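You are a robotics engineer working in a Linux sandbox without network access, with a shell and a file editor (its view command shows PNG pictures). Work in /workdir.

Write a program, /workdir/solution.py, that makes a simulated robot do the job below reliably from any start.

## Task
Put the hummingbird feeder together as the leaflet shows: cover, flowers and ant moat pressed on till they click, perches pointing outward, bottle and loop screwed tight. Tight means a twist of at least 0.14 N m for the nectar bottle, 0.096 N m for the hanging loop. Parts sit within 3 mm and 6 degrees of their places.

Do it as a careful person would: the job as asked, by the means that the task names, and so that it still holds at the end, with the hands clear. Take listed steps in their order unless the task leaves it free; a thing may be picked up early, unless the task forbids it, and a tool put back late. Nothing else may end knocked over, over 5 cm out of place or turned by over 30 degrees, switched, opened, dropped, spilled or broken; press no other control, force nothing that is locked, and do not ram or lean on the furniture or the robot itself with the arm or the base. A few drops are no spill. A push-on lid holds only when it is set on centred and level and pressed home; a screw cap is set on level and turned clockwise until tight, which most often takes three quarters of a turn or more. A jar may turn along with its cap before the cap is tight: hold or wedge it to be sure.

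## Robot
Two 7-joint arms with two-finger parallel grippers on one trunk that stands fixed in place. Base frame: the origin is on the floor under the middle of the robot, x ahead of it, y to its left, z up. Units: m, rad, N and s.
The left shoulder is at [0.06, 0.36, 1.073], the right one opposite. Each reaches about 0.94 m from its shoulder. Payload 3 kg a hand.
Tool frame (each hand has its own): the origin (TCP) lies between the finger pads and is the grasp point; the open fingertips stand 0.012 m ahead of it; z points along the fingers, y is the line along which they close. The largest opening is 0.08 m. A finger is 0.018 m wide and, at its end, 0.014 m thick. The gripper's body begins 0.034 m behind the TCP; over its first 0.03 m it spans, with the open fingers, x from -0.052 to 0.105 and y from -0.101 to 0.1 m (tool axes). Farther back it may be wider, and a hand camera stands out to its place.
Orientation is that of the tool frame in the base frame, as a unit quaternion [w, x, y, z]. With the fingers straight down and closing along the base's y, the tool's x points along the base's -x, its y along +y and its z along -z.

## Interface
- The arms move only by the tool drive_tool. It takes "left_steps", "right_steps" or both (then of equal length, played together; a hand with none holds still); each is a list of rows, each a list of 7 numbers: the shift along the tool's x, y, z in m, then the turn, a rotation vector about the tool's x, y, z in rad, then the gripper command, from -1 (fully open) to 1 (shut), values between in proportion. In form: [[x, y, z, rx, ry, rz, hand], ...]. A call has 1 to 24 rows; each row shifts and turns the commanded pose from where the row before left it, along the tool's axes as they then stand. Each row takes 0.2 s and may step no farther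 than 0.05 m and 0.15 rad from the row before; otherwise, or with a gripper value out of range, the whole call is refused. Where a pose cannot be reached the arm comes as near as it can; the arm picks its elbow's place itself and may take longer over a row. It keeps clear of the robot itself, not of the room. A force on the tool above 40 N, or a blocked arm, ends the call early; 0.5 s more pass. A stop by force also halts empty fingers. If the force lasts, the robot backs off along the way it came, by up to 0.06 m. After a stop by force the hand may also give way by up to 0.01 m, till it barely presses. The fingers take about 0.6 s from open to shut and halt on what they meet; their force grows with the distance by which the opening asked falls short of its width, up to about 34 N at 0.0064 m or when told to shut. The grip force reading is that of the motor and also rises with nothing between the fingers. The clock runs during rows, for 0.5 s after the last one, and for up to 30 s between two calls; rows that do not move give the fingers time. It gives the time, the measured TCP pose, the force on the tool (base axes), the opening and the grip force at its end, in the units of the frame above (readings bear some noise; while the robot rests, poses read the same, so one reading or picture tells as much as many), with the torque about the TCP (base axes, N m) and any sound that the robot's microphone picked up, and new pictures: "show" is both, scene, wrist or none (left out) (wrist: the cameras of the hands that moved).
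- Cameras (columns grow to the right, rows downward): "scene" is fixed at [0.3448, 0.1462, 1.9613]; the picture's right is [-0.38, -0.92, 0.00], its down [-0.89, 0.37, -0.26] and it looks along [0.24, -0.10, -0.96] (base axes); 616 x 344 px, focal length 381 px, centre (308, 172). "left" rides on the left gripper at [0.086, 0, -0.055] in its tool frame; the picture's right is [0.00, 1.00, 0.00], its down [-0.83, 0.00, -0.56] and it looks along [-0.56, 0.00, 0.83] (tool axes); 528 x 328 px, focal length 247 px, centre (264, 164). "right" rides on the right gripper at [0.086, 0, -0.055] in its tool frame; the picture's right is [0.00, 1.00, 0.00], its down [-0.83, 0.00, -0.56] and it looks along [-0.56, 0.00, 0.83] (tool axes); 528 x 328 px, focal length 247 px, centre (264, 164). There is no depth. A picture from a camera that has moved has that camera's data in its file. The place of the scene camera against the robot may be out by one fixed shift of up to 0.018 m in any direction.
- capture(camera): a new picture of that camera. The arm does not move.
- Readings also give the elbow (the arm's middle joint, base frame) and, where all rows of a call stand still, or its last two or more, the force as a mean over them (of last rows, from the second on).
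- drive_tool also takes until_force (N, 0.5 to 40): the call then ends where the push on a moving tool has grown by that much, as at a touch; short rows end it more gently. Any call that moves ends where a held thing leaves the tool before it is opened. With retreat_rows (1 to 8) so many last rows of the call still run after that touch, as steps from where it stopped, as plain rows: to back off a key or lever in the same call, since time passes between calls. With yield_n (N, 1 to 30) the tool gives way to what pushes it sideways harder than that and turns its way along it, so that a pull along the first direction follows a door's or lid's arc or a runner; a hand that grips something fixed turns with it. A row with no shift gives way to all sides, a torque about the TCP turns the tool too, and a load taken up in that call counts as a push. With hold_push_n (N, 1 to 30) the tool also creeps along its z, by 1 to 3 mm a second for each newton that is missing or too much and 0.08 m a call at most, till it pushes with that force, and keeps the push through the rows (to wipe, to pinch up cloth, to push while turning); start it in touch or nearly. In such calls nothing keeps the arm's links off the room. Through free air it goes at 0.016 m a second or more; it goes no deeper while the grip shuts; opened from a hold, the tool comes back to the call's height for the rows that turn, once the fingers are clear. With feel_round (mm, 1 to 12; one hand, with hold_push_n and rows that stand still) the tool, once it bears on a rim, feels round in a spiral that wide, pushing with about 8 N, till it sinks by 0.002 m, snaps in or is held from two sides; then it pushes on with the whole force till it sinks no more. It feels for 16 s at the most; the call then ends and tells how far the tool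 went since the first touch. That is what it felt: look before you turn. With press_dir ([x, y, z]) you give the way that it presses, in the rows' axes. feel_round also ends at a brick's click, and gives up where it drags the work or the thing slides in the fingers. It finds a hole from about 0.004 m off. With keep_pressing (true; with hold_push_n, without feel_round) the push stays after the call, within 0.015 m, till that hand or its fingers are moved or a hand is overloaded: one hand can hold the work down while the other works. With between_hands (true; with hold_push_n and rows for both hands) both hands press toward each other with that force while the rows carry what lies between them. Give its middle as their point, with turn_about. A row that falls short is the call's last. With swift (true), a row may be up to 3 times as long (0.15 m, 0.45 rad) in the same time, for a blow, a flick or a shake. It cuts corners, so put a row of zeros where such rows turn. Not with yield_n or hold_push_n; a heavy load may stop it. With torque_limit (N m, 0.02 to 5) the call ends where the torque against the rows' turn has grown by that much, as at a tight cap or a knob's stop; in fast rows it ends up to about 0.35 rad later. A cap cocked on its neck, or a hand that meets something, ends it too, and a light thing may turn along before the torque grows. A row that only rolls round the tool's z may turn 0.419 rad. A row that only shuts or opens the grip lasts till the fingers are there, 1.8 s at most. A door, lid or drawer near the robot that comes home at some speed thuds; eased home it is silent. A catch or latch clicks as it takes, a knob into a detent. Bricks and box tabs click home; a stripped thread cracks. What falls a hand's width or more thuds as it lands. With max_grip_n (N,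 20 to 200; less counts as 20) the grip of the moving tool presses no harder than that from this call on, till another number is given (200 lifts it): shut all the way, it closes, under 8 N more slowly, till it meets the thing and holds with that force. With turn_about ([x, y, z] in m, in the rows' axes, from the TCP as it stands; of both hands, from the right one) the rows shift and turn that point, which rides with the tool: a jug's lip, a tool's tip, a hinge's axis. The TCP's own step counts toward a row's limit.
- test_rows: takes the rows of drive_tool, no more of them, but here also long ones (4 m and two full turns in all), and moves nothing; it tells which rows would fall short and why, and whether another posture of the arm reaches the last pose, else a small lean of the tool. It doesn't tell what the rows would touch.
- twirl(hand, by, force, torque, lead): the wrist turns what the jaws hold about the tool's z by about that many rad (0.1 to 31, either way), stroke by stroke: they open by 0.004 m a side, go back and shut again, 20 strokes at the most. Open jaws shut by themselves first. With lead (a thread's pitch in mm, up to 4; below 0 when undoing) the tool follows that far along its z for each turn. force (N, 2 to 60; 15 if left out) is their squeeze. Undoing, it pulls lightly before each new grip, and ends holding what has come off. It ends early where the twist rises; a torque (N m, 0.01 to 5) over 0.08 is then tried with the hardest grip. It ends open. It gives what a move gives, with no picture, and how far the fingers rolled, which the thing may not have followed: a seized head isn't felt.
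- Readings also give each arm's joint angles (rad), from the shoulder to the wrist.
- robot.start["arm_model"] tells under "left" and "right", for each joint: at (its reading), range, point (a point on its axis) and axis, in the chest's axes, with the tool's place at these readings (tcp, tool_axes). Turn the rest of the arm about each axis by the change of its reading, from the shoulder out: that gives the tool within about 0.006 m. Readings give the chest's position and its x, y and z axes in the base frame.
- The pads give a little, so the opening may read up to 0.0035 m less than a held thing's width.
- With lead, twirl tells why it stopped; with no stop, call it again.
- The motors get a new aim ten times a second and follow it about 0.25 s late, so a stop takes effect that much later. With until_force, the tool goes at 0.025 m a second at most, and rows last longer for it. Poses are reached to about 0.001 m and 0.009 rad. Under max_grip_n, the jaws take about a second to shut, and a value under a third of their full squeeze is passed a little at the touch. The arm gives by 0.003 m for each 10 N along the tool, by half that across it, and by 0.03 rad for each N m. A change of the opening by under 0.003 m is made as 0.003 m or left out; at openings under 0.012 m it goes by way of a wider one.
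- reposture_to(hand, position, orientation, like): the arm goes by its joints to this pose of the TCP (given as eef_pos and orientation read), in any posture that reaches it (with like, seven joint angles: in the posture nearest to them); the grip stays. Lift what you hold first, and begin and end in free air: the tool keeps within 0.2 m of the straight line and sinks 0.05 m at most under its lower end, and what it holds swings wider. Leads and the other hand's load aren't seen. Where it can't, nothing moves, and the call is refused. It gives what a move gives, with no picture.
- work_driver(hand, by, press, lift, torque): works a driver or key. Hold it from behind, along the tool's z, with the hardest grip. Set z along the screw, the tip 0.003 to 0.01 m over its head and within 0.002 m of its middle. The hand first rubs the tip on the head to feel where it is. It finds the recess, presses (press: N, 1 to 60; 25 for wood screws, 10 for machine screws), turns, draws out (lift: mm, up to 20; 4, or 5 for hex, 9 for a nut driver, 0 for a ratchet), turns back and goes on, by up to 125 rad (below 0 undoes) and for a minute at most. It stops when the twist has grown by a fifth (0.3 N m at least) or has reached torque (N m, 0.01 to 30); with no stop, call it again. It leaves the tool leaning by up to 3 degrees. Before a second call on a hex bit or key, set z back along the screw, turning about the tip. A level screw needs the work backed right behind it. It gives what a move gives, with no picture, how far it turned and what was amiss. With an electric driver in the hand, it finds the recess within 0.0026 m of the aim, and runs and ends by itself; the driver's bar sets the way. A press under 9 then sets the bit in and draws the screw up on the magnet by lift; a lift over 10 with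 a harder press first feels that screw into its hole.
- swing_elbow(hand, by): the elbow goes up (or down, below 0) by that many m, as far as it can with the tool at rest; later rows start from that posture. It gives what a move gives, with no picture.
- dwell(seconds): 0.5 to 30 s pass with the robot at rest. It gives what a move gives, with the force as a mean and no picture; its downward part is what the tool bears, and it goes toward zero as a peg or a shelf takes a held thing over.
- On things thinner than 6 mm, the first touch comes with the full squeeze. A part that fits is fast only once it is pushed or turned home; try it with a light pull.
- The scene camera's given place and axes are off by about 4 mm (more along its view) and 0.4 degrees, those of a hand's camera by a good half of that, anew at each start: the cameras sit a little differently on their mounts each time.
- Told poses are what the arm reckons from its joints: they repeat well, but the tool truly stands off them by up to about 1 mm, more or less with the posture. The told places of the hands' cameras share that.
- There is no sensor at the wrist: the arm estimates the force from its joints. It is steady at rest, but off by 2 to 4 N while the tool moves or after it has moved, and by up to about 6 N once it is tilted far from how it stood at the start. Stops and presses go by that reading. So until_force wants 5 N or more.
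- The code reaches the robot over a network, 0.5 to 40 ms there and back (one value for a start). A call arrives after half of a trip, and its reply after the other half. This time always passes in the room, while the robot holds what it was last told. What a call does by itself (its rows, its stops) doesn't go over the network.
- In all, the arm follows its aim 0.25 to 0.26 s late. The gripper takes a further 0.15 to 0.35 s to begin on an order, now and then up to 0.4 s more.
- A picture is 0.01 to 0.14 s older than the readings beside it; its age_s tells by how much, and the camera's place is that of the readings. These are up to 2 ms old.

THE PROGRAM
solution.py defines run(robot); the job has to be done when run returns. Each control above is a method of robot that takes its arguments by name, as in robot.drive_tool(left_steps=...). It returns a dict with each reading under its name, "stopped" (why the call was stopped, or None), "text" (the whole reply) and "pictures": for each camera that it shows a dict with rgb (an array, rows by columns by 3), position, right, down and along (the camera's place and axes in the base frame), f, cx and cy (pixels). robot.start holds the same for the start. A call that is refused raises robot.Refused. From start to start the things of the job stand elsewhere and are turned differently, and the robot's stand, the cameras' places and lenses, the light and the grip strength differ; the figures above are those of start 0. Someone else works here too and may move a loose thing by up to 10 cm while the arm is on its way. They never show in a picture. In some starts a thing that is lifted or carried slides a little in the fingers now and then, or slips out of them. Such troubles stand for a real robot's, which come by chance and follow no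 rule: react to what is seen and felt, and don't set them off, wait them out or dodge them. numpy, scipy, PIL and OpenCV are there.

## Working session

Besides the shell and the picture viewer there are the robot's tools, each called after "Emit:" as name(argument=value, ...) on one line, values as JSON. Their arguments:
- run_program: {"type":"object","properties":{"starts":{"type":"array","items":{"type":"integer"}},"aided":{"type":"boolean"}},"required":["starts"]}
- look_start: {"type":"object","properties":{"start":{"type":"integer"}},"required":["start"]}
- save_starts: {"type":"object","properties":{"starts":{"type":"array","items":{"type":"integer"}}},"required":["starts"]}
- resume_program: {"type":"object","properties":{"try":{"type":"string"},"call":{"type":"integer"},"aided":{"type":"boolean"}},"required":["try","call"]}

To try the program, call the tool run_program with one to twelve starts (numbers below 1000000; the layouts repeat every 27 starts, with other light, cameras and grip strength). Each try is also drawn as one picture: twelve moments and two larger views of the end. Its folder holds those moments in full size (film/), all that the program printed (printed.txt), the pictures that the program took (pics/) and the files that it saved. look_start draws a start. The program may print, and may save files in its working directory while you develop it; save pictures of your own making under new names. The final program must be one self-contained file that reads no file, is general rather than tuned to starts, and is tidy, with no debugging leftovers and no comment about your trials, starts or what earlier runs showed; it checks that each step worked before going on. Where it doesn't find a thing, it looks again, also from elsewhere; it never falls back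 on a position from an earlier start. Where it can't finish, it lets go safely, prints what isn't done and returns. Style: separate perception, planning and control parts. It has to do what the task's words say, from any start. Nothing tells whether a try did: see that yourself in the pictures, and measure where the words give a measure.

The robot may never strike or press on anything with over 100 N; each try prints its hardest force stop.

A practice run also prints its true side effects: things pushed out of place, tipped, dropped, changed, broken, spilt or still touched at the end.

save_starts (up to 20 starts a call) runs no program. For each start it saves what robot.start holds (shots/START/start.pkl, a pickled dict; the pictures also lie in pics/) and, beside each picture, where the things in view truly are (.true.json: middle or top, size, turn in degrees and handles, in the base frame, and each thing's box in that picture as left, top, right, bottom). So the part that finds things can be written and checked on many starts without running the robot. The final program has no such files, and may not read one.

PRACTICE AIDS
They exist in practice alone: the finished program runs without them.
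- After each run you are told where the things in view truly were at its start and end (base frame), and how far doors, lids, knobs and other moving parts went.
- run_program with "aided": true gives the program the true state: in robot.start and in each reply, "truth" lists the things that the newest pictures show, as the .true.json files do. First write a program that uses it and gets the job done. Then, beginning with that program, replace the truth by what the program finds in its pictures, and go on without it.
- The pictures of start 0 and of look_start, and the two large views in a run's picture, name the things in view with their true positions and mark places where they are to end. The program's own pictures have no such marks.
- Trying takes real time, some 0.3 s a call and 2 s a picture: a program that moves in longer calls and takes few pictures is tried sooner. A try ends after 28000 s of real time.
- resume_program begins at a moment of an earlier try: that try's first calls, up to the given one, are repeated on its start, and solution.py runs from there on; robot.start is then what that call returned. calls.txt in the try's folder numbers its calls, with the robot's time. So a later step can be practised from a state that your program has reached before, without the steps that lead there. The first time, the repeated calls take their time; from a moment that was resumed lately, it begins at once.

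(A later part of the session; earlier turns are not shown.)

Emit:
run_program(starts=[2,32,39,40,42,43,45,50,33,27,30,31], aided=true)

```text
start 2: the program ran to its end; ended at 1157 s after 712 calls; force stops 0; side effects: none; picture: runs/043_start2/film.png
truly, at the start (base frame, m): feeder base middle [0.678, -0.264, 0.898], turned 173.0 degrees; feeder perch middle [0.662, -0.122, 0.893], turned -172.0 degrees; feeder perch middle [0.59, 0.217, 0.893], turned -69.0 degrees; feeder perch middle [0.61, 0.391, 0.893], turned -110.0 degrees; feeder perch middle [0.675, 0.173, 0.893], turned -57.0 degrees; feeder cover middle [0.665, 0.025, 0.898], turned -64.0 degrees; feeder flower middle [0.723, 0.366, 0.892], turned 63.0 degrees; feeder flower middle [0.742, -0.099, 0.892], turned 135.0 degrees; feeder flower middle [0.718, 0.266, 0.892], turned 50.0 degrees; feeder flower middle [0.654, 0.317, 0.892], turned 1.0 degrees; nectar bottle middle [0.842, -0.334, 0.913], turned -104.0 degrees; ant moat middle [0.942, -0.218, 0.902], turned 96.0 degrees; hanging loop middle [0.809, -0.161, 0.893], turned -164.0 degrees; feeder leaflet middle [0.873, 0.199, 1.018], turned -90.0 degrees; ribbon drawer middle [0.708, 0.203, 0.754], slid to 0.0 (shut 0.0, open 0.28); gift tag drawer middle [0.708, -0.243, 0.754], slid to 0.0 (shut 0.0, open 0.28)
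truly, at the end (base frame, m): feeder base middle [0.662, 0.02, 0.898], turned 49.0 degrees; feeder perch middle [0.607, -0.045, 0.899], turned -130.0 degrees; feeder perch middle [0.597, 0.075, 0.899], turned 140.0 degrees; feeder perch middle [0.717, 0.084, 0.899], turned 48.0 degrees; feeder perch middle [0.727, -0.035, 0.899], turned -40.0 degrees; feeder cover middle [0.662, 0.02, 0.92], turned -39.0 degrees; feeder flower middle [0.691, 0.056, 0.923], turned -77.0 degrees; feeder flower middle [0.698, -0.009, 0.923], turned -75.0 degrees; feeder flower middle [0.632, -0.016, 0.923], turned -76.0 degrees; feeder flower middle [0.626, 0.049, 0.923], turned 142.0 degrees; nectar bottle middle [0.662, 0.02, 0.976], turned -103.0 degrees; ant moat middle [0.662, 0.02, 1.042], turned -160.0 degrees; hanging loop middle [0.662, 0.02, 1.071], turned -180.0 degrees
truly, parts that move: ribbon drawer slides from 0 (shut) to 280 (open) mm: 0 at the start, 0 to 0 on the way, 0 at the end; gift tag drawer slides from 0 (shut) to 280 (open) mm: 0 at the start, 0 to 0 on the way, 0 at the end; streamer drawer slides from 0 (shut) to 280 (open) mm: 0 at the start, 0 to 0 on the way, 0 at the end; balloon drawer slides from 0 (shut) to 280 (open) mm: 0 at the start, 0 to 0 on the way, 0 at the end
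Setback: a part has slipped out of the left hand. Looking again.
Setback: the perch is not where it was. Looking again.
[712] DONE setbacks 2 t1818

start 32: the program ran to its end; ended at 1183 s after 727 calls; force stops 0; side effects: none; picture: runs/043_start32/film.png
truly, at the start (base frame, m): feeder base middle [0.764, -0.27, 0.898], turned -49.0 degrees; feeder perch middle [0.78, 0.061, 0.893], turned 7.0 degrees; feeder perch middle [0.659, 0.242, 0.893], turned -93.0 degrees; feeder perch middle [0.751, 0.211, 0.893], turned -78.0 degrees; feeder perch middle [0.757, 0.332, 0.893], turned 158.0 degrees; feeder cover middle [0.734, -0.064, 0.898], turned -101.0 degrees; feeder flower middle [0.696, 0.296, 0.892], turned -24.0 degrees; feeder flower middle [0.727, 0.043, 0.892], turned -104.0 degrees; feeder flower middle [0.674, 0.078, 0.892], turned -34.0 degrees; feeder flower middle [0.654, 0.164, 0.892], turned -88.0 degrees; nectar bottle middle [0.885, -0.458, 0.913], turned 153.0 degrees; ant moat middle [0.735, -0.457, 0.902], turned 40.0 degrees; hanging loop middle [0.941, -0.261, 0.893], turned -83.0 degrees; feeder leaflet middle [0.922, 0.142, 1.018], turned -90.0 degrees
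truly, at the end (base frame, m): feeder base middle [0.72, -0.297, 0.898], turned 54.0 degrees; feeder perch middle [0.671, -0.366, 0.899], turned -126.0 degrees; feeder perch middle [0.651, -0.248, 0.899], turned 144.0 degrees; feeder perch middle [0.789, -0.346, 0.899], turned -35.0 degrees; feeder perch middle [0.769, -0.228, 0.899], turned 55.0 degrees; feeder cover middle [0.72, -0.297, 0.92], turned -35.0 degrees; feeder flower middle [0.682, -0.271, 0.923], turned 75.0 degrees; feeder flower middle [0.694, -0.335, 0.923], turned 143.0 degrees; feeder flower middle [0.759, -0.324, 0.923], turned -70.0 degrees; feeder flower middle [0.747, -0.259, 0.923], turned -84.0 degrees; nectar bottle middle [0.72, -0.297, 0.976], turned -115.0 degrees; ant moat middle [0.72, -0.297, 1.042], turned 80.0 degrees; hanging loop middle [0.72, -0.297, 1.071], turned -19.0 degrees
truly, parts that move: gift tag drawer slides from 0 (shut) to 280 (open) mm: 0 at the start, 0 to 0 on the way, 0 at the end; streamer drawer slides from 0 (shut) to 280 (open) mm: 0 at the start, 0 to 0 on the way, 0 at the end; ribbon drawer slides from 0 (shut) to 280 (open) mm: 0 at the start, 0 to 0 on the way, 0 at the end; balloon drawer slides from 0 (shut) to 280 (open) mm: 0 at the start, 0 to 0 on the way, 0 at the end
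Setback: a part has slipped out of the right hand. Looking again.
[727] DONE setbacks 1 t1924

start 39: the program ran to its end; ended at 1814 s after 1176 calls; force stops 0; side effects: none; picture: runs/043_start39/film.png
truly, at the start (base frame, m): feeder base middle [0.655, -0.288, 0.898], turned 91.0 degrees; feeder perch middle [0.637, 0.087, 0.893], turned -99.0 degrees; feeder perch middle [0.81, -0.238, 0.893], turned 159.0 degrees; feeder perch middle [0.617, 0.186, 0.893], turned -93.0 degrees; feeder perch middle [0.617, 0.31, 0.893], turned -30.0 degrees; feeder cover middle [0.548, -0.024, 0.898], turned 87.0 degrees; feeder flower middle [0.554, 0.101, 0.892], turned -107.0 degrees; feeder flower middle [0.542, 0.159, 0.892], turned -60.0 degrees; feeder flower middle [0.603, 0.245, 0.892], turned -170.0 degrees; feeder flower middle [0.547, 0.24, 0.892], turned 121.0 degrees; nectar bottle middle [0.774, -0.459, 0.913], turned 144.0 degrees; ant moat middle [0.625, -0.461, 0.902], turned -24.0 degrees; hanging loop middle [0.522, -0.231, 0.893], turned -32.0 degrees; feeder leaflet middle [0.77, 0.16, 1.018], turned -90.0 degrees; gift tag drawer middle [0.608, -0.293, 0.754], slid to 0.0 (shut 0.0, open 0.28)
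truly, at the end (base frame, m): feeder base middle [0.753, -0.215, 0.898], turned 45.0 degrees; feeder perch middle [0.814, -0.273, 0.899], turned -40.0 degrees; feeder perch middle [0.693, -0.156, 0.899], turned 134.0 degrees; feeder perch middle [0.695, -0.276, 0.899], turned -129.0 degrees; feeder perch middle [0.812, -0.154, 0.899], turned 50.0 degrees; feeder cover middle [0.753, -0.215, 0.92], turned 45.0 degrees; feeder flower middle [0.786, -0.182, 0.923], turned 116.0 degrees; feeder flower middle [0.72, -0.182, 0.923], turned 48.0 degrees; feeder flower middle [0.786, -0.247, 0.923], turned -97.0 degrees; feeder flower middle [0.721, -0.248, 0.923], turned -171.0 degrees; nectar bottle middle [0.753, -0.215, 0.976], turned 170.0 degrees; ant moat middle [0.753, -0.215, 1.042], turned -67.0 degrees; hanging loop middle [0.753, -0.215, 1.071], turned 77.0 degrees
truly, parts that move: gift tag drawer slides from 0 (shut) to 280 (open) mm: 0 at the start, 0 to 0 on the way, 0 at the end; ribbon drawer slides from 0 (shut) to 280 (open) mm: 0 at the start, 0 to 0 on the way, 0 at the end; streamer drawer slides from 0 (shut) to 280 (open) mm: 0 at the start, 0 to 0 on the way, 0 at the end; balloon drawer slides from 0 (shut) to 280 (open) mm: 0 at the start, 0 to 0 on the way, 0 at the end
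Setback: something is in the way at the cover. Looking again.
Setback: the feeder is not where it was. Looking again.
Setback: the feeder is not where it was. Looking again.
Setback: the feeder is not where it was. Looking again.
Setback: no arm can turn the loop. Looking again.
Setback: no arm can turn the loop. Looking again.
Setback: no arm can turn the loop. Looking again.
Setback: no arm can turn the loop. Looking again.
Setback: no arm can turn the loop. Looking again.
Setback: no arm can turn the loop. Looking again.
Setback: no arm can turn the loop. Looking again.
Setback: no arm can turn the loop. Looking again.
Setback: no arm can turn the loop. Looking again.
Setback: no arm can turn the loop. Looking again.
Setback: no arm can turn the loop. Looking again.
Setback: no arm can turn the loop. Looking again.
[1173] GAVE UP no arm can turn the loop

start 40: the program ran to its end; ended at 1268 s after 751 calls; force stops 1, the hardest at 42 N; side effects: none; picture: runs/043_start40/film.png
truly, at the start (base frame, m): feeder base middle [0.844, -0.333, 0.898], turned 171.0 degrees; feeder perch middle [0.636, 0.142, 0.893], turned -105.0 degrees; feeder perch middle [0.694, 0.108, 0.893], turned -176.0 degrees; feeder perch middle [0.661, 0.256, 0.893], turned 23.0 degrees; feeder perch middle [0.701, 0.172, 0.893], turned -3.0 degrees; feeder cover middle [0.636, -0.208, 0.898], turned -148.0 degrees; feeder flower middle [0.671, 0.024, 0.892], turned -88.0 degrees; feeder flower middle [0.827, -0.21, 0.892], turned -83.0 degrees; feeder flower middle [0.649, -0.035, 0.892], turned 5.0 degrees; feeder flower middle [0.599, 0.084, 0.892], turned 44.0 degrees; nectar bottle middle [0.933, -0.5, 0.913], turned -142.0 degrees; ant moat middle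 [0.674, -0.366, 0.902], turned 88.0 degrees; hanging loop middle [0.789, -0.507, 0.893], turned -110.0 degrees; feeder leaflet middle [0.87, 0.06, 1.018], turned -90.0 degrees
truly, at the end (base frame, m): feeder base middle [0.686, -0.399, 0.898], turned 145.0 degrees; feeder perch middle [0.617, -0.349, 0.899], turned 142.0 degrees; feeder perch middle [0.637, -0.468, 0.899], turned -124.0 degrees; feeder perch middle [0.754, -0.447, 0.899], turned -37.0 degrees; feeder perch middle [0.735, -0.33, 0.899], turned 53.0 degrees; feeder cover middle [0.686, -0.399, 0.92], turned 145.0 degrees; feeder flower middle [0.712, -0.361, 0.923], turned -16.0 degrees; feeder flower middle [0.723, -0.425, 0.923], turned 149.0 degrees; feeder flower middle [0.659, -0.437, 0.923], turned 77.0 degrees; feeder flower middle [0.648, -0.372, 0.923], turned 53.0 degrees; nectar bottle middle [0.686, -0.399, 0.976], turned -144.0 degrees; ant moat middle [0.686, -0.399, 1.042], turned 141.0 degrees; hanging loop middle [0.686, -0.399, 1.071], turned -34.0 degrees
truly, parts that move: gift tag drawer slides from 0 (shut) to 280 (open) mm: 0 at the start, 0 to 0 on the way, 0 at the end; ribbon drawer slides from 0 (shut) to 280 (open) mm: 0 at the start, 0 to 0 on the way, 0 at the end; streamer drawer slides from 0 (shut) to 280 (open) mm: 0 at the start, 0 to 0 on the way, 0 at the end; balloon drawer slides from 0 (shut) to 280 (open) mm: 0 at the start, 0 to 0 on the way, 0 at the end
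Setback: the flower has shifted between the fingers. Looking again.
Setback: the bottle is not where it was. Looking again.
[751] DONE setbacks 2 t2044

start 42: the program ran to its end; ended at 1973 s after 1197 calls; force stops 0; side effects: none; picture: runs/043_start42/film.png
truly, at the start (base frame, m): feeder base middle [0.797, -0.24, 0.898], turned -110.0 degrees; feeder perch middle [0.727, 0.035, 0.893], turned -159.0 degrees; feeder perch middle [0.685, 0.186, 0.893], turned 18.0 degrees; feeder perch middle [0.628, 0.247, 0.893], turned 171.0 degrees; feeder perch middle [0.669, 0.308, 0.893], turned 66.0 degrees; feeder cover middle [0.611, -0.027, 0.898], turned 84.0 degrees; feeder flower middle [0.646, 0.078, 0.892], turned -131.0 degrees; feeder flower middle [0.739, 0.153, 0.892], turned -96.0 degrees; feeder flower middle [0.594, 0.125, 0.892], turned 97.0 degrees; feeder flower middle [0.597, 0.333, 0.892], turned -46.0 degrees; nectar bottle middle [0.752, -0.439, 0.913], turned -74.0 degrees; ant moat middle [0.619, -0.352, 0.902], turned 37.0 degrees; hanging loop middle [0.611, -0.179, 0.893], turned 136.0 degrees; gift tag drawer middle [0.708, -0.293, 0.754], slid to 0.0 (shut 0.0, open 0.28); feeder leaflet middle [0.87, 0.16, 1.018], turned -90.0 degrees
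truly, at the end (base frame, m): feeder base middle [0.648, -0.006, 0.898], turned -127.0 degrees; feeder perch middle [0.598, -0.073, 0.899], turned -126.0 degrees; feeder perch middle [0.699, 0.062, 0.899], turned 53.0 degrees; feeder perch middle [0.581, 0.045, 0.899], turned 141.0 degrees; feeder perch middle [0.748, -0.071, 0.893], turned -1.0 degrees; feeder cover middle [0.648, -0.006, 0.92], turned 54.0 degrees; feeder flower middle [0.621, -0.043, 0.923], turned -93.0 degrees; feeder flower middle [0.686, -0.034, 0.923], turned -166.0 degrees; feeder flower middle [0.676, 0.032, 0.923], turned 54.0 degrees; feeder flower middle [0.611, 0.022, 0.923], turned -88.0 degrees; nectar bottle middle [0.648, -0.006, 0.976], turned -110.0 degrees; ant moat middle [0.648, -0.006, 1.042], turned 95.0 degrees
truly, parts that move: gift tag drawer slides from 0 (shut) to 280 (open) mm: 0 at the start, 0 to 0 on the way, 0 at the end; streamer drawer slides from 0 (shut) to 280 (open) mm: 0 at the start, 0 to 0 on the way, 0 at the end; ribbon drawer slides from 0 (shut) to 280 (open) mm: 0 at the start, 0 to 0 on the way, 0 at the end; balloon drawer slides from 0 (shut) to 280 (open) mm: 0 at the start, 0 to 0 on the way, 0 at the end
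Setback: a part has slipped out of the right hand. Looking again.
Setback: the perch is not seen in its place. Looking again.
Setback: no arm can get the perch to its place. Looking again.
Setback: no arm can get the perch to its place. Looking again.
Setback: no arm can get the perch to its place. Looking again.
Setback: no arm can get the perch to its place. Looking again.
Setback: no arm can get the perch to its place. Looking again.
Setback: no arm can get the perch to its place. Looking again.
Setback: no arm can get the perch to its place. Looking again.
Setback: no arm can get the perch to its place. Looking again.
Setback: no arm can get the perch to its place. Looking again.
Setback: no arm can get the perch to its place. Looking again.
Setback: no arm can get the perch to its place. Looking again.
[1194] GAVE UP no arm can get the perch to its place

start 43: the program ran to its end; ended at 1205 s after 739 calls; force stops 0; side effects: none; picture: runs/043_start43/film.png
truly, at the start (base frame, m): feeder base middle [0.746, -0.28, 0.898], turned -90.0 degrees; feeder perch middle [0.762, -0.159, 0.893], turned -59.0 degrees; feeder perch middle [0.733, 0.189, 0.893], turned 157.0 degrees; feeder perch middle [0.6, 0.175, 0.893], turned -90.0 degrees; feeder perch middle [0.708, 0.25, 0.893], turned 73.0 degrees; feeder cover middle [0.622, -0.061, 0.898], turned 25.0 degrees; feeder flower middle [0.649, 0.106, 0.892], turned -131.0 degrees; feeder flower middle [0.593, 0.085, 0.892], turned -104.0 degrees; feeder flower middle [0.604, 0.323, 0.892], turned 158.0 degrees; feeder flower middle [0.594, 0.258, 0.892], turned -157.0 degrees; nectar bottle middle [0.812, -0.483, 0.913], turned 86.0 degrees; ant moat middle [0.888, -0.337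, 0.902], turned -75.0 degrees; hanging loop middle [0.596, -0.519, 0.893], turned -131.0 degrees; feeder leaflet middle [0.87, 0.11, 1.018], turned -90.0 degrees; ribbon drawer middle [0.708, 0.103, 0.754], slid to 0.0 (shut 0.0, open 0.28)
truly, at the end (base frame, m): feeder base middle [0.666, -0.032, 0.898], turned -37.0 degrees; feeder perch middle [0.734, -0.083, 0.899], turned -34.0 degrees; feeder perch middle [0.717, 0.036, 0.899], turned 54.0 degrees; feeder perch middle [0.599, 0.018, 0.899], turned 143.0 degrees; feeder perch middle [0.615, -0.1, 0.899], turned -126.0 degrees; feeder cover middle [0.666, -0.032, 0.92], turned 53.0 degrees; feeder flower middle [0.629, -0.005, 0.923], turned -72.0 degrees; feeder flower middle [0.703, -0.06, 0.923], turned -71.0 degrees; feeder flower middle [0.694, 0.005, 0.923], turned 142.0 degrees; feeder flower middle [0.638, -0.07, 0.923], turned -145.0 degrees; nectar bottle middle [0.666, -0.032, 0.976], turned -111.0 degrees; ant moat middle [0.666, -0.032, 1.042], turned 7.0 degrees; hanging loop middle [0.666, -0.032, 1.071], turned 172.0 degrees
truly, parts that move: ribbon drawer slides from 0 (shut) to 280 (open) mm: 0 at the start, 0 to 0 on the way, 0 at the end; gift tag drawer slides from 0 (shut) to 280 (open) mm: 0 at the start, 0 to 0 on the way, 0 at the end; streamer drawer slides from 0 (shut) to 280 (open) mm: 0 at the start, 0 to 0 on the way, 0 at the end; balloon drawer slides from 0 (shut) to 280 (open) mm: 0 at the start, 0 to 0 on the way, 0 at the end
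Setback: a part has slipped out of the left hand. Looking again.
[739] DONE setbacks 1 t1851

start 45: the program ran to its end; ended at 970 s after 626 calls; force stops 0; side effects: none; picture: runs/043_start45/film.png
truly, at the start (base frame, m): feeder base middle [0.704, -0.275, 0.898], turned 3.0 degrees; feeder perch middle [0.742, -0.099, 0.893], turned -105.0 degrees; feeder perch middle [0.597, 0.125, 0.893], turned -7.0 degrees; feeder perch middle [0.515, 0.095, 0.893], turned 107.0 degrees; feeder perch middle [0.597, 0.32, 0.893], turned -67.0 degrees; feeder cover middle [0.571, -0.025, 0.898], turned -70.0 degrees; feeder flower middle [0.574, -0.255, 0.892], turned 79.0 degrees; feeder flower middle [0.52, 0.166, 0.892], turned -92.0 degrees; feeder flower middle [0.513, 0.282, 0.892], turned -67.0 degrees; feeder flower middle [0.509, 0.35, 0.892], turned 169.0 degrees; nectar bottle middle [0.796, -0.445, 0.913], turned -56.0 degrees; ant moat middle [0.554, -0.388, 0.902], turned -96.0 degrees; hanging loop middle [0.641, -0.45, 0.893], turned 164.0 degrees; feeder leaflet middle [0.77, 0.16, 1.018], turned -90.0 degrees; gift tag drawer middle [0.608, -0.293, 0.754], slid to 0.0 (shut 0.0, open 0.28); ribbon drawer middle [0.608, 0.153, 0.754], slid to 0.0 (shut 0.0, open 0.28)
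truly, at the end (base frame, m): feeder base middle [0.565, -0.085, 0.898], turned -36.0 degrees; feeder perch middle [0.516, -0.154, 0.899], turned -125.0 degrees; feeder perch middle [0.634, -0.135, 0.899], turned -35.0 degrees; feeder perch middle [0.615, -0.017, 0.899], turned 54.0 degrees; feeder perch middle [0.497, -0.035, 0.899], turned 145.0 degrees; feeder cover middle [0.565, -0.085, 0.92], turned -125.0 degrees; feeder flower middle [0.538, -0.123, 0.923], turned 125.0 degrees; feeder flower middle [0.592, -0.048, 0.923], turned -17.0 degrees; feeder flower middle [0.528, -0.058, 0.923], turned 175.0 degrees; feeder flower middle [0.603, -0.112, 0.923], turned 54.0 degrees; nectar bottle middle [0.565, -0.085, 0.976], turned -91.0 degrees; ant moat middle [0.565, -0.085, 1.042], turned -60.0 degrees; hanging loop middle [0.565, -0.085, 1.071], turned 173.0 degrees
truly, parts that move: gift tag drawer slides from 0 (shut) to 280 (open) mm: 0 at the start, 0 to 0 on the way, 0 at the end; ribbon drawer slides from 0 (shut) to 280 (open) mm: 0 at the start, 0 to 0 on the way, 0 at the end; streamer drawer slides from 0 (shut) to 280 (open) mm: 0 at the start, 0 to 0 on the way, 0 at the end; balloon drawer slides from 0 (shut) to 280 (open) mm: 0 at the start, 0 to 0 on the way, 0 at the end
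Setback: a part has slipped out of the right hand. Looking again.
[626] DONE setbacks 1 t1576

start 50: the program ran to its end; ended at 1001 s after 621 calls; force stops 0; side effects: none; picture: runs/043_start50/film.png
truly, at the start (base frame, m): feeder base middle [0.795, -0.27, 0.898], turned 134.0 degrees; feeder perch middle [0.804, -0.098, 0.893], turned 71.0 degrees; feeder perch middle [0.638, 0.154, 0.893], turned -168.0 degrees; feeder perch middle [0.544, 0.306, 0.893], turned 160.0 degrees; feeder perch middle [0.644, 0.26, 0.893], turned -89.0 degrees; feeder cover middle [0.619, -0.05, 0.898], turned -67.0 degrees; feeder flower middle [0.667, 0.097, 0.892], turned -69.0 degrees; feeder flower middle [0.584, 0.079, 0.892], turned -65.0 degrees; feeder flower middle [0.565, 0.194, 0.892], turned -15.0 degrees; feeder flower middle [0.663, 0.346, 0.892], turned -36.0 degrees; nectar bottle middle [0.623, -0.421, 0.913], turned 103.0 degrees; ant moat middle [0.76, -0.468, 0.902], turned 143.0 degrees; hanging loop middle [0.594, -0.266, 0.893], turned -4.0 degrees; feeder leaflet middle [0.82, 0.16, 1.018], turned -90.0 degrees
truly, at the end (base frame, m): feeder base middle [0.603, -0.067, 0.898], turned -133.0 degrees; feeder perch middle [0.665, -0.124, 0.899], turned -43.0 degrees; feeder perch middle [0.661, -0.005, 0.899], turned 46.0 degrees; feeder perch middle [0.541, -0.009, 0.899], turned 136.0 degrees; feeder perch middle [0.545, -0.128, 0.899], turned -135.0 degrees; feeder cover middle [0.603, -0.067, 0.92], turned -44.0 degrees; feeder flower middle [0.637, -0.099, 0.923], turned -79.0 degrees; feeder flower middle [0.569, -0.035, 0.923], turned -10.0 degrees; feeder flower middle [0.571, -0.1, 0.923], turned -8.0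 degrees; feeder flower middle [0.635, -0.033, 0.923], turned -6.0 degrees; nectar bottle middle [0.603, -0.067, 0.976], turned -127.0 degrees; ant moat middle [0.603, -0.067, 1.042], turned 171.0 degrees; hanging loop middle [0.603, -0.067, 1.071], turned 160.0 degrees
truly, parts that move: gift tag drawer slides from 0 (shut) to 280 (open) mm: 0 at the start, 0 to 0 on the way, 0 at the end; streamer drawer slides from 0 (shut) to 280 (open) mm: 0 at the start, 0 to 0 on the way, 0 at the end; ribbon drawer slides from 0 (shut) to 280 (open) mm: 0 at the start, 0 to 0 on the way, 0 at the end; balloon drawer slides from 0 (shut) to 280 (open) mm: 0 at the start, 0 to 0 on the way, 0 at the end
[621] DONE setbacks 0 t1603

start 33: the program ran to its end; ended at 1160 s after 684 calls; force stops 1, the hardest at 64 N; side effects: none; picture: runs/043_start33/film.png
truly, at the start (base frame, m): feeder base middle [0.706, -0.239, 0.898], turned -169.0 degrees; feeder perch middle [0.87, -0.139, 0.893], turned 43.0 degrees; feeder perch middle [0.687, 0.241, 0.893], turned -173.0 degrees; feeder perch middle [0.623, 0.25, 0.893], turned -89.0 degrees; feeder perch middle [0.659, 0.073, 0.893], turned -127.0 degrees; feeder cover middle [0.624, -0.035, 0.898], turned 86.0 degrees; feeder flower middle [0.543, 0.358, 0.892], turned -7.0 degrees; feeder flower middle [0.677, 0.134, 0.892], turned 107.0 degrees; feeder flower middle [0.641, 0.337, 0.892], turned -158.0 degrees; feeder flower middle [0.541, 0.147, 0.892], turned 86.0 degrees; nectar bottle middle [0.813, -0.389, 0.913], turned -8.0 degrees; ant moat middle [0.707, -0.481, 0.902], turned 44.0 degrees; hanging loop middle [0.566, -0.266, 0.893], turned -45.0 degrees; feeder leaflet middle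 [0.82, 0.16, 1.018], turned -90.0 degrees; gift tag drawer middle [0.658, -0.293, 0.754], slid to 0.0 (shut 0.0, open 0.28); ribbon drawer middle [0.658, 0.153, 0.754], slid to 0.0 (shut 0.0, open 0.28)
truly, at the end (base frame, m): feeder base middle [0.619, -0.112, 0.898], turned -45.0 degrees; feeder perch middle [0.679, -0.172, 0.899], turned -46.0 degrees; feeder perch middle [0.559, -0.053, 0.899], turned 136.0 degrees; feeder perch middle [0.678, -0.052, 0.899], turned 45.0 degrees; feeder perch middle [0.56, -0.172, 0.899], turned -135.0 degrees; feeder cover middle [0.619, -0.112, 0.92], turned -135.0 degrees; feeder flower middle [0.652, -0.144, 0.923], turned 85.0 degrees; feeder flower middle [0.586, -0.079, 0.923], turned -131.0 degrees; feeder flower middle [0.652, -0.079, 0.923], turned 80.0 degrees; feeder flower middle [0.587, -0.145, 0.923], turned -65.0 degrees; nectar bottle middle [0.619, -0.112, 0.976], turned 88.0 degrees; ant moat middle [0.619, -0.112, 1.042], turned 22.0 degrees; hanging loop middle [0.619, -0.112, 1.071], turned 159.0 degrees
truly, parts that move: gift tag drawer slides from 0 (shut) to 280 (open) mm: 0 at the start, 0 to 0 on the way, 0 at the end; ribbon drawer slides from 0 (shut) to 280 (open) mm: 0 at the start, 0 to 0 on the way, 0 at the end; streamer drawer slides from 0 (shut) to 280 (open) mm: 0 at the start, 0 to 0 on the way, 0 at the end; balloon drawer slides from 0 (shut) to 280 (open) mm: 0 at the start, 0 to 0 on the way, 0 at the end
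Setback: the right arm was stopped: stopped in row 9 (right hand): the force on the tool passed its limit at 64 N (the readings are from after the stop); the commanded pose is now the measured one. Looking again.
[684] DONE setbacks 1 t1845

start 27: the program ran to its end; ended at 1087 s after 652 calls; force stops 1, the hardest at 51 N; side effects: none; picture: runs/043_start27/film.png
truly, at the start (base frame, m): feeder base middle [0.675, -0.231, 0.898], turned -169.0 degrees; feeder perch middle [0.603, 0.113, 0.893], turned -64.0 degrees; feeder perch middle [0.714, 0.215, 0.893], turned -162.0 degrees; feeder perch middle [0.598, 0.333, 0.893], turned -11.0 degrees; feeder perch middle [0.608, 0.389, 0.893], turned 5.0 degrees; feeder cover middle [0.635, -0.03, 0.898], turned 94.0 degrees; feeder flower middle [0.821, -0.099, 0.892], turned 127.0 degrees; feeder flower middle [0.652, 0.221, 0.892], turned -151.0 degrees; feeder flower middle [0.71, 0.4, 0.892], turned 16.0 degrees; feeder flower middle [0.666, 0.309, 0.892], turned 73.0 degrees; nectar bottle middle [0.894, -0.263, 0.913], turned -79.0 degrees; ant moat middle [0.874, -0.394, 0.902], turned 114.0 degrees; hanging loop middle [0.717, -0.363, 0.893], turned -82.0 degrees; feeder leaflet middle [0.87, 0.21, 1.018], turned -90.0 degrees
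truly, at the end (base frame, m): feeder base middle [0.666, -0.116, 0.898], turned -43.0 degrees; feeder perch middle [0.608, -0.178, 0.899], turned -132.0 degrees; feeder perch middle [0.723, -0.054, 0.899], turned 46.0 degrees; feeder perch middle [0.727, -0.174, 0.899], turned -47.0 degrees; feeder perch middle [0.604, -0.058, 0.899], turned 136.0 degrees; feeder cover middle [0.666, -0.116, 0.92], turned -133.0 degrees; feeder flower middle [0.632, -0.084, 0.923], turned -134.0 degrees; feeder flower middle [0.697, -0.081, 0.923], turned 82.0 degrees; feeder flower middle [0.634, -0.15, 0.923], turned -133.0 degrees; feeder flower middle [0.7, -0.147, 0.923], turned 154.0 degrees; nectar bottle middle [0.666, -0.116, 0.976], turned -104.0 degrees; ant moat middle [0.666, -0.116, 1.042], turned 171.0 degrees; hanging loop middle [0.666, -0.116, 1.071], turned 148.0 degrees
truly, parts that move: gift tag drawer slides from 0 (shut) to 280 (open) mm: 0 at the start, 0 to 0 on the way, 0 at the end; streamer drawer slides from 0 (shut) to 280 (open) mm: 0 at the start, 0 to 0 on the way, 0 at the end; ribbon drawer slides from 0 (shut) to 280 (open) mm: 0 at the start, 0 to 0 on the way, 0 at the end; balloon drawer slides from 0 (shut) to 280 (open) mm: 0 at the start, 0 to 0 on the way, 0 at the end
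Setback: the right arm was stopped: stopped in row 12 (right hand): the force on the tool passed its limit at 51 N (the readings are from after the stop); the commanded pose is now the measured one. Looking again.
[652] DONE setbacks 1 t1690

start 30: the program ran to its end; ended at 1219 s after 737 calls; force stops 0; side effects: none; picture: runs/043_start30/film.png
truly, at the start (base frame, m): feeder base middle [0.882, -0.287, 0.898], turned 146.0 degrees; feeder perch middle [0.602, -0.306, 0.893], turned -78.0 degrees; feeder perch middle [0.71, 0.06, 0.893], turned 136.0 degrees; feeder perch middle [0.74, 0.185, 0.893], turned 179.0 degrees; feeder perch middle [0.642, 0.198, 0.893], turned 126.0 degrees; feeder cover middle [0.665, -0.143, 0.898], turned 87.0 degrees; feeder flower middle [0.685, -0.007, 0.892], turned -34.0 degrees; feeder flower middle [0.617, -0.016, 0.892], turned 168.0 degrees; feeder flower middle [0.657, 0.122, 0.892], turned 19.0 degrees; feeder flower middle [0.651, 0.263, 0.892], turned -79.0 degrees; nectar bottle middle [0.817, -0.488, 0.913], turned -95.0 degrees; ant moat middle [0.674, -0.356, 0.902], turned -149.0 degrees; hanging loop middle [0.691, -0.505, 0.893], turned 145.0 degrees; feeder leaflet middle [0.87, 0.06, 1.018], turned -90.0 degrees
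truly, at the end (base frame, m): feeder base middle [0.76, -0.331, 0.898], turned 139.0 degrees; feeder perch middle [0.696, -0.276, 0.899], turned 138.0 degrees; feeder perch middle [0.815, -0.267, 0.899], turned 47.0 degrees; feeder perch middle [0.823, -0.386, 0.899], turned -40.0 degrees; feeder perch middle [0.705, -0.395, 0.899], turned -132.0 degrees; feeder cover middle [0.76, -0.331, 0.92], turned 50.0 degrees; feeder flower middle [0.73, -0.366, 0.923], turned -19.0 degrees; feeder flower middle [0.79, -0.295, 0.923], turned -167.0 degrees; feeder flower middle [0.796, -0.36, 0.923], turned -22.0 degrees; feeder flower middle [0.724, -0.301, 0.923], turned 54.0 degrees; nectar bottle middle [0.76, -0.331, 0.976], turned -145.0 degrees; ant moat middle [0.76, -0.331, 1.042], turned -131.0 degrees; hanging loop middle [0.76, -0.331, 1.071], turned -29.0 degrees
truly, parts that move: ribbon drawer slides from 0 (shut) to 280 (open) mm: 0 at the start, 0 to 0 on the way, 0 at the end; gift tag drawer slides from 0 (shut) to 280 (open) mm: 0 at the start, 0 to 0 on the way, 0 at the end; streamer drawer slides from 0 (shut) to 280 (open) mm: 0 at the start, 0 to 0 on the way, 0 at the end; balloon drawer slides from 0 (shut) to 280 (open) mm: 0 at the start, 0 to 0 on the way, 0 at the end
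[737] DONE setbacks 0 t1864

start 31: the program ran to its end; ended at 1513 s after 889 calls; force stops 1, the hardest at 109 N; side effects: none; picture: runs/043_start31/film.png
truly, at the start (base frame, m): feeder base middle [0.947, -0.182, 0.898], turned -153.0 degrees; feeder perch middle [0.762, 0.234, 0.893], turned -46.0 degrees; feeder perch middle [0.766, 0.423, 0.893], turned 102.0 degrees; feeder perch middle [0.748, 0.356, 0.893], turned -11.0 degrees; feeder perch middle [0.659, 0.435, 0.893], turned -70.0 degrees; feeder cover middle [0.715, 0.07, 0.898], turned -64.0 degrees; feeder flower middle [0.645, 0.195, 0.892], turned 130.0 degrees; feeder flower middle [0.702, 0.187, 0.892], turned -121.0 degrees; feeder flower middle [0.671, 0.275, 0.892], turned 170.0 degrees; feeder flower middle [0.657, 0.321, 0.892], turned 88.0 degrees; nectar bottle middle [0.837, -0.369, 0.913], turned 170.0 degrees; ant moat middle [0.707, -0.133, 0.902], turned -5.0 degrees; hanging loop middle [0.798, -0.116, 0.893], turned -90.0 degrees; feeder leaflet middle [0.92, 0.26, 1.018], turned -90.0 degrees
truly, at the end (base frame, m): feeder base middle [0.73, 0.019, 0.898], turned 140.0 degrees; feeder perch middle [0.675, -0.047, 0.899], turned -130.0 degrees; feeder perch middle [0.794, -0.036, 0.899], turned -44.0 degrees; feeder perch middle [0.666, 0.073, 0.899], turned 138.0 degrees; feeder perch middle [0.785, 0.083, 0.899], turned 47.0 degrees; feeder cover middle [0.73, 0.019, 0.92], turned -130.0 degrees; feeder flower middle [0.76, 0.054, 0.923], turned 120.0 degrees; feeder flower middle [0.7, -0.017, 0.923], turned -94.0 degrees; feeder flower middle [0.694, 0.049, 0.923], turned 49.0 degrees; feeder flower middle [0.765, -0.011, 0.923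], turned -22.0 degrees; nectar bottle middle [0.73, 0.019, 0.976], turned -125.0 degrees
truly, parts that move: ribbon drawer slides from 0 (shut) to 280 (open) mm: 0 at the start, 0 to 0 on the way, 0 at the end; gift tag drawer slides from 0 (shut) to 280 (open) mm: 0 at the start, 0 to 0 on the way, 0 at the end; streamer drawer slides from 0 (shut) to 280 (open) mm: 0 at the start, 0 to 0 on the way, 0 at the end; balloon drawer slides from 0 (shut) to 280 (open) mm: 0 at the start, 0 to 0 on the way, 0 at the end; napkin drawer slides from 0 (shut) to 280 (open) mm: 0 at the start, 0 to 0 on the way, 0 at the end
Setback: a part has slipped out of the right hand. Looking again.
Setback: the moat is not where it was. Looking again.
Setback: the right arm was stopped: stopped in row 12 (right hand): the force on the tool passed its limit at 109 N (the readings are from after the stop); the commanded pose is now the measured one. Looking again.
[889] DONE setbacks 3 t2140
```

```bash
cd /workdir/dev && python verdict.py 043; cat verdict.py | head -60; cat lg.py
```

```text
043_start2 moves 27 held 17 swings 8 searches 5
     [143] SETBACK a part has slipped out of the left hand <left perch seat>
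     [175] inspect perch 4 askew False fitted False [0.619 0.382 0.892] lean 0 err [-0.7 -1.5 1.3] yaw 0.2 tilt 0/0 0.93/516 0.93/516 0.19/522 
     [221] SETBACK the perch is not where it was <left perch seat>
     [251] inspect perch 4 askew False fitted False [0.586 0.148 0.892] lean 0 err [-0.9 -1.7 1.3] yaw 0.6 tilt 0/0 0.22/502 0.59/526 0.94/518 
     [712] DONE setbacks 2 t1818 
043_start27 moves 19 held 13 swings 7 searches 1
     [628] text ['stopped in row 12 (right hand): the force on the tool passed its limit at 51 N (the readings are from after the stop); the commanded pose 
     [628] SETBACK the right arm was stopped: stopped in row 12 (right hand): the force on the tool passed its limit at 51 N (the readings are from after t <right loop seat>
     [652] DONE setbacks 1 t1690 
043_start30 moves 23 held 15 swings 3 searches 4
     [737] DONE setbacks 0 t1864 
043_start31 moves 24 held 18 swings 8 searches 5
     [40] SETBACK a part has slipped out of the right hand <right cover lay>
     [69] inspect cover 4 askew False fitted False [ 0.702 -0.27 0.894] lean 0 err [-1.1 0.7 2. ] yaw -21.1 tilt 0/0 0.90/1045 0.90/1045 0.90/1045 
     [71] SETBACK the moat is not where it was <right moat lay>
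     [105] inspect moat 6 askew False fitted False [ 0.771 -0.062 0.897] lean 0 err [-0.3 1.1 1.5] yaw 0.3 tilt 0/0 0.58/848 0.58/848 0.58/848 
     [782] text ['stopped in row 12 (right hand): the force on the tool passed its limit at 109 N (the readings are from after the stop); the commanded pos 
     [782] SETBACK the right arm was stopped: stopped in row 12 (right hand): the force on the tool passed its limit at 109 N (the readings are from after  <right loop seat>
     [810] trimmed skew 6.8 
     [889] DONE setbacks 3 t2140 
043_start32 moves 24 held 15 swings 2 searches 4
     [39] inspect loop 3 askew False fitted False [ 0.946 -0.262 0.895] lean 0 err [ 0.3 -1.7 0.9] yaw -1.0 tilt 106/106 0.80/464 0.82/471 0.80/463 
     [184] SETBACK a part has slipped out of the right hand <right perch seat>
     [213] inspect perch 4 askew False fitted False [ 0.639 -0.167 0.892] lean 0 err [ 0.4 -1.3 1.3] yaw 0.2 tilt 0/0 0.65/495 0.64/495 0.94/505 
     [727] DONE setbacks 1 t1924 
043_start33 moves 20 held 13 swings 7 searches 2
     [636] text ['stopped in row 9 (right hand): the force on the tool passed its limit at 64 N (the readings are from after the stop); the commanded pose  
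     [636] SETBACK the right arm was stopped: stopped in row 9 (right hand): the force on the tool passed its limit at 64 N (the readings are from after th <right loop seat>
     [684] DONE setbacks 1 t1845 
043_start39 moves 29 held 16 swings 21 searches 2
     [42] SETBACK something is in the way at the cover <right cover lay>
     [72] inspect cover 4 askew False fitted False [ 0.529 -0.075 0.892] lean 0 err [-0. -0.8 0. ] yaw 2.8 tilt 0/0 1.00/1049 1.00/1046 1.00/1046 
     [170] SETBACK the feeder is not where it was <left perch seat>
     [212] strays per[0.615 0.309 0.895] 
     [221] inspect perch 4 askew False fitted False [0.615 0.309 0.89 ] lean 0 err [-0. -0.8 -6.7] yaw 0.6 tilt 0/0 0.25/417 0.19/501 0.53/521 
     [268] SETBACK the feeder is not where it was <left perch seat>
     [300] inspect perch 4 askew False fitted False [ 0.59 -0.055 0.89 ] lean 0 err [-0.6 -0.6 -6.7] yaw 0.1 tilt 0/0 0.25/423 0.73/530 0.30/508 
     [331] SETBACK the feeder is not where it was <right perch seat>
     [375] strays per[ 0.698 -0.136 0.896] 
     [383] inspect perch 4 askew True fitted True [ 0.698 -0.136 0.896] lean 0 err [-0.7 -0.3 -0.7] yaw 0.2 tilt 0/0 0.61/512 0.84/522 0.84/522 
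     [899] trimmed skew 5.5 
     [917] trimmed skew 4.9 
     [917] SETBACK no arm can turn the loop <right loop seat>
     [1173] GAVE UP no arm can turn the loop 
043_start40 moves 23 held 16 swings 2 searches 6
     [305] text ['stopped in row 6 (right hand): the force on the tool passed its limit at 42 N (the readings are from after the stop); the commanded pose  
     [307] SETBACK the flower has shifted between the fingers <right flower seat>
     [344] inspect flower 6 askew False fitted False [ 0.834 -0.197 0.891] lean 0 err [ 0.5 0.3 -2.8] yaw 0.8 tilt 0/0 0.31/366 0.40/344 0.39/347 
     [387] SETBACK the bottle is not where it was <right bottle lay>
     [417] inspect bottle 4 askew False fitted False [ 0.649 -0.147 0.91 ] lean 0 err [-0.3 1.6 -2.3] yaw -90.7 tilt 90/90 0.14/1267 0.15/1280 0.12/1295 
     [751] DONE setbacks 2 t2044 
043_start42 moves 32 held 16 swings 23 searches 3
     [42] SETBACK a part has slipped out of the right hand <right perch lay>
     [72] inspect perch 4 askew True fitted False [ 0.616 -0.221 0.902] lean 90 err [0.1 1.5 4. ] yaw 0.3 tilt 90/90 0.44/429 0.16/435 0.20/501 
     [326] inspect perch 4 askew False fitted False [ 0.593 -0.287 0.896] lean 0 err [0.6 0.8 5.3] yaw 0.7 tilt 0/0 0.32/428 0.36/450 0.37/498 
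     [903] SETBACK the perch is not seen in its place <right loop seat>
     [936] inspect perch 6 askew False fitted False [ 0.746 -0.01 0.896] lean 0 err [0. 0.8 5.3] yaw 0.4 tilt 0/0 0.94/582 0.94/582 0.45/604 
     [944] slid to [ 0.709 -0.108 0.9208] [-0.1, 3.7, 7.3] 
     [960] inspect perch 6 askew False fitted False [ 0.747 -0.07 0.896] lean 0 err [-0.2 1. 5.3] yaw -0.5 tilt 0/0 0.97/684 0.64/683 0.64/685 
     [960] SETBACK no arm can get the perch to its place <right perch lay>
     [1194] GAVE UP no arm can get the perch to its place 
043_start43 moves 24 held 15 swings 6 searches 2
     [162] SETBACK a part has slipped out of the left hand <left perch seat>
     [203] strays per[ 0.663 -0.037 0.897] 
     [211] inspect perch 4 askew True fitted False [ 0.663 -0.036 0.896] lean 0 err [0.7 0.6 1.2] yaw 0.6 tilt 0/0 0.23/459 0.22/468 0.89/506 
     [242] inspect perch 4 askew False fitted False [0.673 0.197 0.892] lean 0 err [ 0.6 -0.6 1.3] yaw 0.2 tilt 0/0 0.14/517 0.84/513 0.62/506 
     [738] trimmed skew 4.3 
     [739] DONE setbacks 1 t1851 
043_start45 moves 23 held 13 swings 4 searches 0
     [319] SETBACK a part has slipped out of the right hand <right bottle seat>
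     [349] inspect bottle 4 askew False fitted False [ 0.784 -0.403 0.918] lean 0 err [-0.3 -1.3 4.7] yaw -89.6 tilt 90/90 0.55/1174 0.21/1172 0.23/1162 
     [626] DONE setbacks 1 t1576 
043_start50 moves 21 held 14 swings 5 searches 2
     [621] DONE setbacks 0 t1603 
"""usage: verdict.py RUN...  short account of tries from their logs"""
import sys,glob,re
for run in sys.argv[1:]:
    for d in sorted(glob.glob(f'/workdir/runs/{run}*')):
        try: L=open(d+'/log.txt').read().split('\n')
        except OSError: continue
        print(d.split('/')[-1],'moves',sum('MOVE' in l for l in L),'held',sum(' held ' in l for l in L),'swings',sum('swing_elbow' in l for l in L),'searches',sum('  search' in l for l in L))
        last=None; move=''
        for l in L:
            if 'MOVE' in l: move=' '.join(l.split()[2:5])
            if 'SETBACK' in l or 'DONE' in l or 'GAVE' in l or 'reposture' in l or 'inspect' in l or 'strays' in l or 'slid to' in l or ('trimmed' in l and abs(float(l.split()[-1]))>=3) or 'force' in l and 'text' in l and 'stopped' in l and 'grown' not in l and 'until' not in l:
                key=l.split(']',1)[1][:30]
                if key!=last: print('    ',re.sub(' +',' ',l)[:150],'<'+move+'>' if 'SETBACK' in l else '')
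                last=key
import sys,re
run,a,b=sys.argv[1],int(sys.argv[2]),int(sys.argv[3])
for l in open(f'/workdir/runs/{run}/log.txt'):
    n=int(l[1:l.index(']')])
    if a<=n<=b and 'advance' not in l: print(re.sub(r' +',' ',l.rstrip())[:170])
```

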